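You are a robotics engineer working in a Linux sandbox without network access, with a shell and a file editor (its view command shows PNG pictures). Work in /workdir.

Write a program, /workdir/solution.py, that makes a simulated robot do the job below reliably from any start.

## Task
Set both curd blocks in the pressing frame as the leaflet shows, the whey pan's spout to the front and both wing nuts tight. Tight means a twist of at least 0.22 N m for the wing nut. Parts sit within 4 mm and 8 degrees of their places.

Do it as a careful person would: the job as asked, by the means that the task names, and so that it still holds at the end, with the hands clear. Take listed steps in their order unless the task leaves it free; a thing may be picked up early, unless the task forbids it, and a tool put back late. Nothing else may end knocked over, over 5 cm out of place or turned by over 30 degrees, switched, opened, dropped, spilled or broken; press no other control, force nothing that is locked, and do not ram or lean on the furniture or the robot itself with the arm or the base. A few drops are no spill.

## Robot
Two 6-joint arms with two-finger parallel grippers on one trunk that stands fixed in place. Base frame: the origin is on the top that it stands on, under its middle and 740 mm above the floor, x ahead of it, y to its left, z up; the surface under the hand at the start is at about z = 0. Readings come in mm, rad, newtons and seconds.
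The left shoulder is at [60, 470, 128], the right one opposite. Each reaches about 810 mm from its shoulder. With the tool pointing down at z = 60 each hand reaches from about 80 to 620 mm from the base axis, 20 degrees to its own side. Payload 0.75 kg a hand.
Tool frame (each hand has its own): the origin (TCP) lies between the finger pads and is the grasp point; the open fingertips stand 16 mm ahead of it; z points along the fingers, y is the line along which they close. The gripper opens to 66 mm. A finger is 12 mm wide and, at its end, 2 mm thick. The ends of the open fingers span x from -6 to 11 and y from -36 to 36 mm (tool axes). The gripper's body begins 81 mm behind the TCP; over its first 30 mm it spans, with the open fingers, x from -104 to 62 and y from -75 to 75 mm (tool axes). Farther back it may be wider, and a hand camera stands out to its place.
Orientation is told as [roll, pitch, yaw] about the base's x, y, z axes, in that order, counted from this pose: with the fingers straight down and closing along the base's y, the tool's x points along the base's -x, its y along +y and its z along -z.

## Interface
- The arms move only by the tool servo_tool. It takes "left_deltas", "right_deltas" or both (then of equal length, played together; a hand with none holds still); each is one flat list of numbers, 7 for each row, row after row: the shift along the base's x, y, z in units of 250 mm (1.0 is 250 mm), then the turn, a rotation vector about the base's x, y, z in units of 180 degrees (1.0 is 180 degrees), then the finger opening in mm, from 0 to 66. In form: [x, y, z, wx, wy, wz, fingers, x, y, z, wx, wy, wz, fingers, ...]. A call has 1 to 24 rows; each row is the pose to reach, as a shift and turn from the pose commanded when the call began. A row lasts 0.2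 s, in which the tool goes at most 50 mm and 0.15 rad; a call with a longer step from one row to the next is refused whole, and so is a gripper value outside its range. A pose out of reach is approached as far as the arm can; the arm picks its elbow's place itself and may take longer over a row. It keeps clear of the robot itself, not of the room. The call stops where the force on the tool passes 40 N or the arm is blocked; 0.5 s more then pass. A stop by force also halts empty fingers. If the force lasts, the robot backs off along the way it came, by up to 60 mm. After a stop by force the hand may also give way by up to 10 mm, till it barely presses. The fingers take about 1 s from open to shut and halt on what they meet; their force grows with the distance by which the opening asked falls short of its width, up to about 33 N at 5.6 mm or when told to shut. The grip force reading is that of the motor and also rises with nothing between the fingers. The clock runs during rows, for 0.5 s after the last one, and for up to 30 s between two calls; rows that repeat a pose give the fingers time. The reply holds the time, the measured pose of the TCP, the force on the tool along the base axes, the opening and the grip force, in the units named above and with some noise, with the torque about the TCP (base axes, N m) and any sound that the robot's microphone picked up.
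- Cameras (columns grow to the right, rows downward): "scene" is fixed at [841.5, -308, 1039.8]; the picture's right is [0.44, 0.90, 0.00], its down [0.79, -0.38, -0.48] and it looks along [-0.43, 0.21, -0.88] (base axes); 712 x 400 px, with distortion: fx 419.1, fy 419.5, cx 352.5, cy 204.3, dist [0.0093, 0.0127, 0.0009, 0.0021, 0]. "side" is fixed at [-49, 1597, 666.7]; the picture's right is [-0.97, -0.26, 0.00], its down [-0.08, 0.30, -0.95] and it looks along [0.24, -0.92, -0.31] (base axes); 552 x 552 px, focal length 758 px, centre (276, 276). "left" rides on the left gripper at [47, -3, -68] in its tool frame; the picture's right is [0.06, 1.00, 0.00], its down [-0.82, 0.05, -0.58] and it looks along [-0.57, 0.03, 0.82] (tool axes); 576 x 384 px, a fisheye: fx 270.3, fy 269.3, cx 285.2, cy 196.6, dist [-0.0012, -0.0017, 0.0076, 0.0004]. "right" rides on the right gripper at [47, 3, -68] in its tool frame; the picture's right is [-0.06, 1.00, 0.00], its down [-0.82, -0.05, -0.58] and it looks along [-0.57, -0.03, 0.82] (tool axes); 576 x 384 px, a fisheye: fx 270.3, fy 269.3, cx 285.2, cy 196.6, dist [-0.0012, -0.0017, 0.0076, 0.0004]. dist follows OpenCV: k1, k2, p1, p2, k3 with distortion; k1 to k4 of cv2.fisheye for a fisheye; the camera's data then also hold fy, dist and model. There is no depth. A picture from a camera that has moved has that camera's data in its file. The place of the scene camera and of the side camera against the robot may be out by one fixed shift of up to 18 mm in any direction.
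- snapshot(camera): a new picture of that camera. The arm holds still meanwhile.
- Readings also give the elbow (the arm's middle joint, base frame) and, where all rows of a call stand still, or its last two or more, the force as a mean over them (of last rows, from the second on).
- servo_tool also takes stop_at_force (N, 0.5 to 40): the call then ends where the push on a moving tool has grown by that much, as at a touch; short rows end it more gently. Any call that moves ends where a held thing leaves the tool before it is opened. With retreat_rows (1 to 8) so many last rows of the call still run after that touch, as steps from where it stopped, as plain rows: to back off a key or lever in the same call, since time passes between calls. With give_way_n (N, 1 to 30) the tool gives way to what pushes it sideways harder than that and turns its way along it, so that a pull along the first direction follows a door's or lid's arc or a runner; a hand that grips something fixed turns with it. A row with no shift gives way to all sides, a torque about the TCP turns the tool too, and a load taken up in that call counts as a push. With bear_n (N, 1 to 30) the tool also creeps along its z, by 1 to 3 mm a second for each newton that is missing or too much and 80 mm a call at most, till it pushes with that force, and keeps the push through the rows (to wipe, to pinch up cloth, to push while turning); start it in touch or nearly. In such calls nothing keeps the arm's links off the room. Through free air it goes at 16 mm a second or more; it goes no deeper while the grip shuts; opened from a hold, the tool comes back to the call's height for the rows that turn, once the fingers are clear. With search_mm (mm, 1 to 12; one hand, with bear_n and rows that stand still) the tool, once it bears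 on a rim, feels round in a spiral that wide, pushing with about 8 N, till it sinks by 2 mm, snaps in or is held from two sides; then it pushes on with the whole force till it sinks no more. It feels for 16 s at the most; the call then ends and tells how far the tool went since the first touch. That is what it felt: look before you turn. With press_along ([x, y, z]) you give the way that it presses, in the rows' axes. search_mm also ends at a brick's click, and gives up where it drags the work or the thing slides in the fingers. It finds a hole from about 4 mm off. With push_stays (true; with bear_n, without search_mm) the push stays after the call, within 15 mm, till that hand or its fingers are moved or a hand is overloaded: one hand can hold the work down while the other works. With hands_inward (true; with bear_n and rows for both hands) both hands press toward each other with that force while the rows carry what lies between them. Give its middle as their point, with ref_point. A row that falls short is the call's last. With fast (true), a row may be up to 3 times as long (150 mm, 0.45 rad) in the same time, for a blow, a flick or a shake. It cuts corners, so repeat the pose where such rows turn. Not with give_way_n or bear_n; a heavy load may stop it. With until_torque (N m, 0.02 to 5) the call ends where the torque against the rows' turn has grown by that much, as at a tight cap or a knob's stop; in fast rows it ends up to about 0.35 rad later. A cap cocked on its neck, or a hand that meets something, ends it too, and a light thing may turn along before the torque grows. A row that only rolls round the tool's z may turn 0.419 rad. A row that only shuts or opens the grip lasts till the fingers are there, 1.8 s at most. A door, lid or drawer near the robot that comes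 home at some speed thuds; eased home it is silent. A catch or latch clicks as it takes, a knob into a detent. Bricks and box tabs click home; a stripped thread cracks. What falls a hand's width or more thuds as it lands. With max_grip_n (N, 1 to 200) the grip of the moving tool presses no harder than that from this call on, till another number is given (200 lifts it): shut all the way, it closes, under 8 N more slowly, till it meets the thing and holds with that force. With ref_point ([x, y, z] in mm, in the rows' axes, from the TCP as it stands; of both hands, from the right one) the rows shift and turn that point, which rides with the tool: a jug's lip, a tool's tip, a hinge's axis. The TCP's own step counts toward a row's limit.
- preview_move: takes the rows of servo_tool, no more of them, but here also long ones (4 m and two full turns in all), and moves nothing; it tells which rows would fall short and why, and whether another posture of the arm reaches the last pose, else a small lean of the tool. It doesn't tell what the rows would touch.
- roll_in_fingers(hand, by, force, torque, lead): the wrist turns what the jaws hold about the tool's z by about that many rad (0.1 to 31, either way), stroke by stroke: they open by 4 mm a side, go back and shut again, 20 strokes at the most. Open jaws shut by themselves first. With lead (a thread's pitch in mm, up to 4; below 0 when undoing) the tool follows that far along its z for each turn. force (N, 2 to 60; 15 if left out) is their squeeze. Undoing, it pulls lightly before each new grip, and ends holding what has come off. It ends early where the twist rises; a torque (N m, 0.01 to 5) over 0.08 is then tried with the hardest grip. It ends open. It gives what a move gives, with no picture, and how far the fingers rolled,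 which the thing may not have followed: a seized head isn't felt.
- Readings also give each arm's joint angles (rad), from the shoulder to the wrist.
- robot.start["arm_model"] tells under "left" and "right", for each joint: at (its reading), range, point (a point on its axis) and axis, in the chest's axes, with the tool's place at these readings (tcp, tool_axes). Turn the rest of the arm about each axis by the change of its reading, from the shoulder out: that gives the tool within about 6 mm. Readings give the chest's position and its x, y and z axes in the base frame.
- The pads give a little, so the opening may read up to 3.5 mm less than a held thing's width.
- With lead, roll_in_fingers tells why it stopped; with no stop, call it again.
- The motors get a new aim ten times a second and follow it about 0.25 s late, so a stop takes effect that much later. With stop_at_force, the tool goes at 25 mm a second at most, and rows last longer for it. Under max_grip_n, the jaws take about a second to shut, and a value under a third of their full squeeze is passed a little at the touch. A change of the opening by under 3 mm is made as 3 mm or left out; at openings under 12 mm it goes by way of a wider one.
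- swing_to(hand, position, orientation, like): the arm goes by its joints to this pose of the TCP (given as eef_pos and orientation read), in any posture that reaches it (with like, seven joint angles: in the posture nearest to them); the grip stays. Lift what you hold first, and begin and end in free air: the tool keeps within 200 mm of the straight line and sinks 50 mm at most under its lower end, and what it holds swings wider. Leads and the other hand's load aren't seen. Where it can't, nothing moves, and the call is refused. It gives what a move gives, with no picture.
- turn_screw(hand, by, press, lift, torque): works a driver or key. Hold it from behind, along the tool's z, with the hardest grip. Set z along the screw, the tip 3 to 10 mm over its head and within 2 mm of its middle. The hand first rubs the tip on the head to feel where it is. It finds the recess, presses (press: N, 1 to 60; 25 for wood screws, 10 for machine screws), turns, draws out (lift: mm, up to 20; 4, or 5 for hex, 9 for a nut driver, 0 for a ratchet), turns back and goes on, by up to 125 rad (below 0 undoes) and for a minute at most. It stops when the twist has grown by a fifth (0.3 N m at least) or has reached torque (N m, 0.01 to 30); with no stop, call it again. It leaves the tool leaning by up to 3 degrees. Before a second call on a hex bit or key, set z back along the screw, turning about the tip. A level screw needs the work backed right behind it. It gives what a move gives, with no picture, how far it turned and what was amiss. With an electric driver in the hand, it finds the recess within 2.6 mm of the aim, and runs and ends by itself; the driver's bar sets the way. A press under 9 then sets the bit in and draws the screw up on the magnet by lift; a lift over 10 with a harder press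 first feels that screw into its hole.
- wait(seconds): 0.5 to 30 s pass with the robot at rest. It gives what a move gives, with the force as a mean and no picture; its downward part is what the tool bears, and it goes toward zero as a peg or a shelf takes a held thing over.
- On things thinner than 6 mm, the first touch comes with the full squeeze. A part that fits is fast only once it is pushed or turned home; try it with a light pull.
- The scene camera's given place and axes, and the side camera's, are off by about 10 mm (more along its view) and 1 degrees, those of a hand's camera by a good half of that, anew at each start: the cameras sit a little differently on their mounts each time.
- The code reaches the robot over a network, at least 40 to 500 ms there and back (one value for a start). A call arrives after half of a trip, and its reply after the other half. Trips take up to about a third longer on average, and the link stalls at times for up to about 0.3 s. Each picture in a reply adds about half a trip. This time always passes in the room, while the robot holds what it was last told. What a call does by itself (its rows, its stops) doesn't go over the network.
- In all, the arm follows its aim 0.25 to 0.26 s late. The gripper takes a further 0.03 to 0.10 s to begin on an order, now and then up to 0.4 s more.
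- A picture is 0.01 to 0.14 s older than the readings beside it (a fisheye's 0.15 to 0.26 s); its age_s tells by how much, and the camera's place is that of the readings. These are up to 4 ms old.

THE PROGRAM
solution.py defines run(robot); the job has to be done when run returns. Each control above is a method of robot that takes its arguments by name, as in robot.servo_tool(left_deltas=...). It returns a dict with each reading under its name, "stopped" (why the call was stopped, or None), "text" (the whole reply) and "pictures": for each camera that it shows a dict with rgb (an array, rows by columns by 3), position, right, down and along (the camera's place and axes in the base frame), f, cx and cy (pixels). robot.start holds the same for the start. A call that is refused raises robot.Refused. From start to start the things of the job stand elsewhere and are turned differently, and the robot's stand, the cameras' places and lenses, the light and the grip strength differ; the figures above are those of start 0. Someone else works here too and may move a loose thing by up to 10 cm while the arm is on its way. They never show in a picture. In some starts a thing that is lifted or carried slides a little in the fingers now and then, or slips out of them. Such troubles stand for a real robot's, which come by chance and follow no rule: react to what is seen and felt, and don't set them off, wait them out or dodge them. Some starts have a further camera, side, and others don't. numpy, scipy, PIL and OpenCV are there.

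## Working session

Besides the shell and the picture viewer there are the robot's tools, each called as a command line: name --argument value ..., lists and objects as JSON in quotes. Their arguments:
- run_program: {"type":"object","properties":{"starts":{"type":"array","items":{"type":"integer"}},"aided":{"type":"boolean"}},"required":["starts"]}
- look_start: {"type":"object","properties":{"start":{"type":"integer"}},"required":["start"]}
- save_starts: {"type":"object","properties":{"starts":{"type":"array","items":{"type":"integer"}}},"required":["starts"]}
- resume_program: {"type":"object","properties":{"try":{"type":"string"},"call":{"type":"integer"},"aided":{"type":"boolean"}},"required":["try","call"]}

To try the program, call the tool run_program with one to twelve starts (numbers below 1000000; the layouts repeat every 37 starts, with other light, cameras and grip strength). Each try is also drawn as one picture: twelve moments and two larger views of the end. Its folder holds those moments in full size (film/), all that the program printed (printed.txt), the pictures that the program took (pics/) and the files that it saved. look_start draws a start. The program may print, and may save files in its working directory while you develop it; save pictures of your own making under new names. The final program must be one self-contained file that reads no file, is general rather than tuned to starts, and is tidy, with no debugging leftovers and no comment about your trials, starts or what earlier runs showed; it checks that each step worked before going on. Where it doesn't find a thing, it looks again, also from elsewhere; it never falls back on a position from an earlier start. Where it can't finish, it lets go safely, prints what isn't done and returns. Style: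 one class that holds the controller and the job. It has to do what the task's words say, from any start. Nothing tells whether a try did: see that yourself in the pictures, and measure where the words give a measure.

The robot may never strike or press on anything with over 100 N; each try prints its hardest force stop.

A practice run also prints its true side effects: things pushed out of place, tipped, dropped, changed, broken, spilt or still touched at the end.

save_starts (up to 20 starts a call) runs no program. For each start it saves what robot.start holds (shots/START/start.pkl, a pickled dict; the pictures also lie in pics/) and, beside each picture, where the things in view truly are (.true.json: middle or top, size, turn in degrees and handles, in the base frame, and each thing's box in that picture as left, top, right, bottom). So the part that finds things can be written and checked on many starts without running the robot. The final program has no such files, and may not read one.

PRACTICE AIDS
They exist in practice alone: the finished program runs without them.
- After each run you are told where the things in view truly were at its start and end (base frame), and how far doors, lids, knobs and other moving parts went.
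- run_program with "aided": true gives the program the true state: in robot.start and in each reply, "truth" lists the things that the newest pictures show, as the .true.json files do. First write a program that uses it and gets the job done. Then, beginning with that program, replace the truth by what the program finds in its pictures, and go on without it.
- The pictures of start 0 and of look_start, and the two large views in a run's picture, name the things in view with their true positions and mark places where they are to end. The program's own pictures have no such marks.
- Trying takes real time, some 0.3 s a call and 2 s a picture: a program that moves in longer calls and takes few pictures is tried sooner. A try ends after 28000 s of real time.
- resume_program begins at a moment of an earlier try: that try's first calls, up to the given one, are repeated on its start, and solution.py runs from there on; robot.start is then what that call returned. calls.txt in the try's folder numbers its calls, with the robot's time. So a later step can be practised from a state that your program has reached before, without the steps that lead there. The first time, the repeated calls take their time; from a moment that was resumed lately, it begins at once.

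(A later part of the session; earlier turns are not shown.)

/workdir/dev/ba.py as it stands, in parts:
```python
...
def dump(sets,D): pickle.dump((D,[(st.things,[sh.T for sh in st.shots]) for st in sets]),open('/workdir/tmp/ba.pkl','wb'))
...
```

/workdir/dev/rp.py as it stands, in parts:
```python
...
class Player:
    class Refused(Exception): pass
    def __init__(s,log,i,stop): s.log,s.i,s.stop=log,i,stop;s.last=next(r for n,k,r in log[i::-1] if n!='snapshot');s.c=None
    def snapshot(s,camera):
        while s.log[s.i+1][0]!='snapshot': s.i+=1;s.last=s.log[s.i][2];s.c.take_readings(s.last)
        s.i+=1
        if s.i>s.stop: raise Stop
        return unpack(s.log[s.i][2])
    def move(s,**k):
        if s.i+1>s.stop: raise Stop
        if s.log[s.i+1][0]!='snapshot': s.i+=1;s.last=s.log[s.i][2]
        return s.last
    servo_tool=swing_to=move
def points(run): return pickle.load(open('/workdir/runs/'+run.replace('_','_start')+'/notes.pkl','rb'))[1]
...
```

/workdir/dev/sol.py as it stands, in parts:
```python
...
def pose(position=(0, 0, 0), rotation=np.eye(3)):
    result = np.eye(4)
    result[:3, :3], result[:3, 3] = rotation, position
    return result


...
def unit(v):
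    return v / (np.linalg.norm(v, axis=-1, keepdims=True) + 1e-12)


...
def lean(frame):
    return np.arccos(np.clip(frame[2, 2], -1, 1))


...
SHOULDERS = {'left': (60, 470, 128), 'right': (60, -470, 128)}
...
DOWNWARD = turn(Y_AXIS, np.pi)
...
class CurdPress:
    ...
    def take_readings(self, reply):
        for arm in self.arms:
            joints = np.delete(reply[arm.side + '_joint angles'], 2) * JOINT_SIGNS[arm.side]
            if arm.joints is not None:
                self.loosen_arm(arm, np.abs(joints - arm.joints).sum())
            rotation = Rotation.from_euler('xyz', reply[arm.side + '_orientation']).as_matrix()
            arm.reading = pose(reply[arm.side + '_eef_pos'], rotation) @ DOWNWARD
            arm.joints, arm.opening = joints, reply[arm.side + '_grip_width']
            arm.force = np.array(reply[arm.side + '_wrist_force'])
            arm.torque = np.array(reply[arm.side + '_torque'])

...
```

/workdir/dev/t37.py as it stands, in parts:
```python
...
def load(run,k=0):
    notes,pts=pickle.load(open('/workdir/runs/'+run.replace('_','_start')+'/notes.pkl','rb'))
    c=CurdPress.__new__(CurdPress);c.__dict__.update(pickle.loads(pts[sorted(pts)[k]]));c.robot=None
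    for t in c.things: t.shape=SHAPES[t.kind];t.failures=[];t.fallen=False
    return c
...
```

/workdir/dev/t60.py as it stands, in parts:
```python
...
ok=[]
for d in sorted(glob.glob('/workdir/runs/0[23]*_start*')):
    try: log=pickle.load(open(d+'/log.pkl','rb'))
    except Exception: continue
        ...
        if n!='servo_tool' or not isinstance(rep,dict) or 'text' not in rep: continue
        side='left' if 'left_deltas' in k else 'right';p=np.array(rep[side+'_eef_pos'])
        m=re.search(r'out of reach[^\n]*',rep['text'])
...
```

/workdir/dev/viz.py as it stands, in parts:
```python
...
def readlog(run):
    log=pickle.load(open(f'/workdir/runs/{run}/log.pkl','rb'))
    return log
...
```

```bash
cd /workdir/dev; export OPENBLAS_NUM_THREADS=1; sed -i "s#runs/0\[23\]\*_start\*#runs/032_start*#" t60.py; python t60.py | cut -c1-200; sed -i "s#runs/032_start\*#runs/0[23]*_start*#" t60.py; python - <<'E'
from viz import *
import glob
log=readlog('030_start36');print(log[0][2]['arm_model']['right']) if 'arm_model' in log[0][2] else print(log[0][2].keys())
E
```

```text
032_start68 3 r [ 187. -440.  103.] [-0.08 -0.34  2.45  0.2   1.5   0.49] {'Fbase': 37, 'Pbase': 40} (row 8: the arm would meet the robot's body; short by 7.0 mm and 0.0 rad)
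032_start68 7 r [ 185. -441.  100.] [-0.14 -0.23  2.43  0.23  1.56  0.42] {'Fbase': 38, 'Pbase': 49} (row 7: the arm would meet the robot's body; short by 7.0 mm and 0.0 rad)
032_start68 11 r [ 186. -438.   99.] [-0.08 -0.33  2.46  0.21  1.49  0.49] {'Fbase': 36, 'Pbase': 38} (row 8: the arm would meet the robot's body; short by 3.0 mm and 0.0 rad)
032_start68 15 r [ 185. -439.   99.] [-0.13 -0.23  2.43  0.24  1.56  0.42] {'Fbase': 38, 'Pbase': 49} (row 3: the arm would meet the robot's body; short by 10.0 mm and 0.0 rad)
032_start68 19 r [ 186. -439.   99.] [-0.07 -0.33  2.46  0.2   1.49  0.47] {'Fbase': 37, 'Pbase': 40} (row 10: the arm would meet the robot's body; short by 15.0 mm and 0.0 rad)
032_start68 23 r [ 186. -439.  100.] [-0.02 -0.45  2.5   0.17  1.43  0.56] {'Fbase': 30, 'Pbase': 28} (row 6: the arm would meet the robot's body; short by 4.0 mm and 0.0 rad)
032_start68 27 r [ 185. -438.  100.] [-0.13 -0.23  2.43  0.24  1.56  0.42] {'Fbase': 38, 'Pbase': 49} (row 7: the arm would meet the robot's body; short by 6.0 mm and 0.0 rad)
032_start68 33 r [ 185. -438.   98.] [-0.13 -0.23  2.43  0.24  1.56  0.43] {'Fbase': 38, 'Pbase': 48} (row 2: the arm would meet the robot's body; short by 4.0 mm and 0.0 rad)
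032_start68 37 r [ 188. -455.   99.] [-0.39 -0.28  2.48  0.32  1.53  0.54] {'Fbase': 37, 'Pbase': 27} (row 7: the arm would meet the robot's body; short by 12.0 mm and 0.0 rad)
032_start68 41 r [ 189. -439.   95.] [-0.08 -0.31  2.46  0.21  1.47  0.48] {'Fplate': 67, 'Fbase': 39, 'Pbase': 41} (row 7: the arm would meet the robot's body; short by 13.0 mm and 0.0 rad)
032_start68 46 r [ 181. -437.  103.] [-0.16 -0.14  2.4   0.26  1.64 -2.76] {'Fbase': 38, 'Pbase': 55} (row 5: the arm would meet the robot's body; short by 9.0 mm and 0.0 rad)
032_start68 50 r [ 183. -437.  102.] [-0.12 -0.25  2.43  0.24  1.57 -2.7 ] {'Fbase': 40, 'Pbase': 45} (row 7: the arm would meet the robot's body; short by 7.0 mm and 0.0 rad)
032_start68 55 r [ 190. -455.   98.] [-0.38 -0.28  2.47  0.32  1.52  0.53] {'Fbase': 39, 'Pbase': 29} (row 7: the arm would meet the robot's body; short by 12.0 mm and 0.0 rad)
Fplate ['032_68:31 72']
Fbase ['032_68:1 30']
Pbase ['032_68:35 45']
Fmast ['032_68:21 396']
Pmast ['032_68:48 380']
Amast ['032_68:35 387']
Pup ['032_68:31 90']
{'at': [1.04807, 0.27506, 0.0, 0.9992, 0.0007, 1.88007, 1.0458], 'range': [[-3.05433, 3.05433], [-1.81514, 1.22173], [0.0, 0.0], [0.03491, 3.10669], [-3.05433, 3.05433], [-1.8326, 2.19911], [-3.05433, 3.05433]], 'point': [[60.0, -470.0, -48.0], [60.0, -470.0, 0.0], [60.0, -470.0, 0.0], [129.3, -349.7, 272.6], [224.8, -184.0, 331.0], [272.5, -101.2, 360.3], [271.8, -102.3, 255.5]], 'axis': [[0.0, 0.0, 1.0], [-0.8665, 0.4992, 0.0], [0.0, 0.0, 0.0], [-0.8665, 0.4992, 0.0], [0.4774, 0.8286, 0.2923], [-0.8666, 0.499, 0.0007], [-0.0069, -0.0106, -0.9999]], 'slides': [False, False, False, False, False, False, False], 'tcp': [271.2, -103.3, 160.5], 'tool_axes': [[-1.0, -0.0018, 0.0061], [-0.0018, 0.9999, -0.0106], [-0.0061, -0.0106, -0.9999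]]}
```

```bash
cd /workdir/dev; export OPENBLAS_NUM_THREADS=1; cat > t62.py <<'E'
from rp import *
import re
np.set_printoptions(precision=2,suppress=True,linewidth=200)
rows=[]
for d in sorted(glob.glob('/workdir/runs/0[23]*_start*')):
    try: log=pickle.load(open(d+'/log.pkl','rb'))
    except Exception: continue
    for i,(n,k,rep) in enumerate(log):
        if n!='servo_tool' or not isinstance(rep,dict) or 'text' not in rep: continue
        side='left' if 'left_deltas' in k else 'right';p=np.array(rep[side+'_eef_pos']);r=np.hypot(*(p-SHOULDERS[side])[:2])
        if r>165: continue
        R=Rotation.from_euler('xyz',rep[side+'_orientation']).as_matrix();T=pose(p,R)@DOWNWARD;u=unit((p-SHOULDERS[side])*(1,1,0))
        rows.append(('meet the robot' in rep['text'],d[-11:].replace('start',''),i,r,p[2],np.degrees(np.arcsin(T[:3,2]@u)),np.degrees(lean(T@DOWNWARD)),np.degrees(np.arctan2(T[:3,1]@u,T[:3,0]@u)),rep[side+'_grip_width'],side,T))
pickle.dump(rows,open('../tmp/near.pkl','wb'))
last=None
for r in rows:
    key=(r[0],r[1],round(r[3]/4),round(r[4]/20),round(r[5]/6))
    if key!=last: print('REF' if r[0] else '   ',r[1],r[2],'r %.0f z %.0f out-tilt %.0f lean %.0f roll %.0f w %.0f'%r[3:9])
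    last=key
E
python t62.py | awk '{k=$1 $2 int($5/5) int($7/25)} !s[k]++' | head -90
```

```text
    022_11 23 r 162 z 290 out-tilt -14 lean 14 roll -178 w 66
    022_11 35 r 161 z 291 out-tilt -13 lean 14 roll -149 w 66
    022_16 259 r 164 z 291 out-tilt -11 lean 12 roll -148 w 64
    022_18 12 r 164 z 291 out-tilt -14 lean 14 roll -180 w 66
    022_18 252 r 164 z 288 out-tilt -13 lean 13 roll 152 w 64
    022_19 12 r 165 z 290 out-tilt -13 lean 13 roll 179 w 66
    022_19 226 r 161 z 289 out-tilt -12 lean 13 roll -152 w 64
    022_19 232 r 162 z 289 out-tilt -14 lean 14 roll 179 w 64
    022_20 23 r 164 z 291 out-tilt -12 lean 13 roll 179 w 66
    022_20 251 r 163 z 288 out-tilt -12 lean 12 roll -153 w 64
    022_23 23 r 161 z 293 out-tilt -12 lean 14 roll -177 w 66
    022_23 293 r 162 z 294 out-tilt -13 lean 14 roll -176 w 66
    023_11 23 r 162 z 289 out-tilt -14 lean 14 roll -178 w 66
    023_11 200 r 150 z 130 out-tilt 1 lean 2 roll -134 w 34
    023_11 202 r 149 z 69 out-tilt 1 lean 2 roll -134 w 34
REF 023_11 204 r 151 z 43 out-tilt 1 lean 2 roll -134 w 34
    023_11 205 r 151 z 43 out-tilt 1 lean 2 roll -134 w 34
    023_11 207 r 151 z 72 out-tilt 1 lean 2 roll -134 w 34
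    023_11 208 r 152 z 128 out-tilt -7 lean 7 roll -178 w 34
    023_11 210 r 153 z 67 out-tilt -7 lean 7 roll -178 w 34
    023_11 212 r 153 z 39 out-tilt -7 lean 7 roll -178 w 34
    023_11 214 r 153 z 68 out-tilt -7 lean 7 roll -178 w 19
    023_16 291 r 143 z 173 out-tilt -1 lean 1 roll -145 w 43
REF 023_16 293 r 143 z 78 out-tilt -1 lean 1 roll -145 w 43
    023_16 295 r 145 z 128 out-tilt -9 lean 9 roll -174 w 43
    023_16 297 r 145 z 68 out-tilt -9 lean 9 roll -175 w 43
    023_16 299 r 145 z 38 out-tilt -9 lean 9 roll -175 w 43
    023_16 301 r 146 z 67 out-tilt -9 lean 9 roll -175 w 27
    023_18 12 r 165 z 291 out-tilt -14 lean 14 roll 180 w 66
    023_19 23 r 162 z 290 out-tilt -14 lean 14 roll 179 w 66
    023_20 29 r 162 z 289 out-tilt -13 lean 14 roll 178 w 66
    023_20 37 r 159 z 288 out-tilt -13 lean 13 roll -153 w 66
    023_22 276 r 148 z 130 out-tilt 1 lean 4 roll -132 w 43
REF 023_22 278 r 149 z 76 out-tilt 1 lean 3 roll -131 w 43
    023_22 280 r 149 z 128 out-tilt -7 lean 7 roll 156 w 43
    023_22 283 r 150 z 70 out-tilt -7 lean 7 roll 156 w 43
    023_22 285 r 150 z 69 out-tilt -7 lean 7 roll 156 w 43
    023_22 286 r 150 z 39 out-tilt -7 lean 7 roll 156 w 43
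    023_22 291 r 150 z 68 out-tilt -7 lean 7 roll 156 w 27
    023_23 23 r 161 z 292 out-tilt -13 lean 14 roll -177 w 66
    023_25 207 r 145 z 133 out-tilt -1 lean 2 roll -150 w 34
    023_25 209 r 147 z 70 out-tilt -0 lean 1 roll -151 w 34
REF 023_25 211 r 149 z 53 out-tilt -0 lean 1 roll -151 w 34
    023_25 212 r 148 z 52 out-tilt -0 lean 1 roll -151 w 34
    023_25 214 r 149 z 83 out-tilt -1 lean 1 roll -150 w 34
    023_25 215 r 149 z 130 out-tilt -9 lean 9 roll -180 w 34
    023_25 217 r 150 z 71 out-tilt -9 lean 9 roll 180 w 34
    023_25 219 r 150 z 41 out-tilt -9 lean 9 roll 180 w 34
    023_25 220 r 150 z 39 out-tilt -9 lean 9 roll 180 w 34
    023_25 222 r 149 z 39 out-tilt -9 lean 9 roll 179 w 34
    023_25 223 r 148 z 39 out-tilt -9 lean 9 roll 179 w 19
    023_25 224 r 148 z 70 out-tilt -9 lean 9 roll 179 w 19
    030_24 23 r 161 z 292 out-tilt -14 lean 15 roll 171 w 66
    030_24 297 r 161 z 290 out-tilt -13 lean 13 roll -161 w 66
    030_24 299 r 162 z 290 out-tilt -14 lean 14 roll 170 w 66
    030_24 305 r 161 z 290 out-tilt -14 lean 15 roll 170 w 66
    030_26 23 r 165 z 292 out-tilt -13 lean 14 roll -173 w 66
    030_26 197 r 162 z 129 out-tilt 2 lean 5 roll -175 w 64
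    030_26 199 r 164 z 68 out-tilt 2 lean 5 roll -174 w 33
    030_26 416 r 157 z 140 out-tilt 2 lean 5 roll 150 w 66
    030_26 418 r 157 z 51 out-tilt 2 lean 4 roll 153 w 35
    030_26 420 r 158 z 21 out-tilt 2 lean 4 roll 152 w 35
    030_26 424 r 158 z 51 out-tilt 2 lean 4 roll 152 w 19
    030_27 12 r 165 z 291 out-tilt -12 lean 13 roll -177 w 66
    030_28 278 r 150 z 128 out-tilt -0 lean 3 roll 150 w 26
    030_28 280 r 152 z 54 out-tilt 0 lean 2 roll 151 w 49
REF 030_28 282 r 153 z 47 out-tilt 0 lean 2 roll 151 w 49
    030_28 283 r 153 z 47 out-tilt 0 lean 2 roll 151 w 49
    030_28 285 r 153 z 78 out-tilt 0 lean 3 roll 151 w 49
    030_28 314 r 154 z 114 out-tilt -16 lean 16 roll -180 w 49
    030_28 316 r 155 z 53 out-tilt -16 lean 16 roll -179 w 49
    030_28 318 r 156 z 24 out-tilt -16 lean 16 roll -179 w 49
    030_28 320 r 156 z 53 out-tilt -16 lean 16 roll -179 w 33
    030_30 12 r 162 z 291 out-tilt -14 lean 14 roll -179 w 66
    030_30 294 r 147 z 176 out-tilt -19 lean 19 roll 178 w 44
    030_30 297 r 148 z 70 out-tilt -19 lean 19 roll 178 w 44
    030_30 299 r 148 z 42 out-tilt -19 lean 19 roll 178 w 44
    030_30 301 r 147 z 70 out-tilt -19 lean 19 roll 179 w 28
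    030_32 321 r 164 z 143 out-tilt -33 lean 33 roll -179 w 49
    030_32 328 r 165 z 20 out-tilt -33 lean 33 roll -179 w 33
    030_33 271 r 152 z 109 out-tilt -41 lean 41 roll 171 w 34
    030_33 273 r 150 z 64 out-tilt -41 lean 41 roll 171 w 43
    030_33 275 r 151 z 36 out-tilt -41 lean 41 roll 173 w 43
    030_33 277 r 150 z 34 out-tilt -41 lean 41 roll 172 w 28
    030_33 278 r 153 z 65 out-tilt -41 lean 41 roll 172 w 28
    030_34 12 r 162 z 293 out-tilt -14 lean 14 roll 175 w 66
    030_36 12 r 157 z 295 out-tilt -15 lean 15 roll -177 w 66
    030_36 23 r 163 z 290 out-tilt -13 lean 13 roll -177 w 66
    030_56 23 r 164 z 291 out-tilt -14 lean 14 roll 179 w 66
    031_37 218 r 156 z 130 out-tilt 2 lean 4 roll -148 w 34
```

```bash
cd /workdir; wc -l src/*.py; ls dev | head -100; ls runs | tail -20
```

```text
   257 src/1_helpers.py
   359 src/2_models.py
   558 src/3_sight.py
   129 src/4_motion.py
   195 src/5_plan.py
   274 src/6_skills.py
    77 src/7_nuts.py
   133 src/8_job.py
     4 src/9_run.py
  1986 total
armerr.py
ba.py
base.py
build.py
common.py
edit.py
ex1.py
ex10.py
ex11.py
ex12.py
ex2.py
ex3.py
ex4.py
ex5.py
ex6.py
ex7.py
ex8.py
ex9.py
fing.py
fit0.py
fr.py
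frames.json
fric.py
geo.py
gmm.py
kin0.py
lab.py
lay.py
look.py
rec.py
rp.py
sheet.py
sol.py
t1.py
t10.py
t11.py
t12.py
t13.py
t14.py
t15.py
t16.py
t17.py
t18.py
t19.py
t2.py
t20.py
t21.py
t22.py
t23.py
t24.py
t25.py
t26.py
t27.py
t28.py
t29.py
t3.py
t30.py
t31.py
t32.py
t33.py
t34.py
t35.py
t36.py
t37.py
t38.py
t39.py
t4.py
t40.py
t41.py
t42.py
t43.py
t44.py
t45.py
t46.py
t47.py
t48.py
t49.py
t5.py
t50.py
t51.py
t52.py
t53.py
t54.py
t55.py
t56.py
t57.py
t58.py
t59.py
t6.py
t60.py
t61.py
t62.py
t7.py
t8.py
t9.py
tile.py
tr.sh
up1.py
up2.py
viz.py
030_start30
030_start32
030_start33
030_start34
030_start35
030_start36
030_start56
031_start37
031_start38
031_start39
031_start42
031_start47
031_start49
031_start61
031_start68
031_start69
031_start71
031_start72
031_start73
032_start68
```

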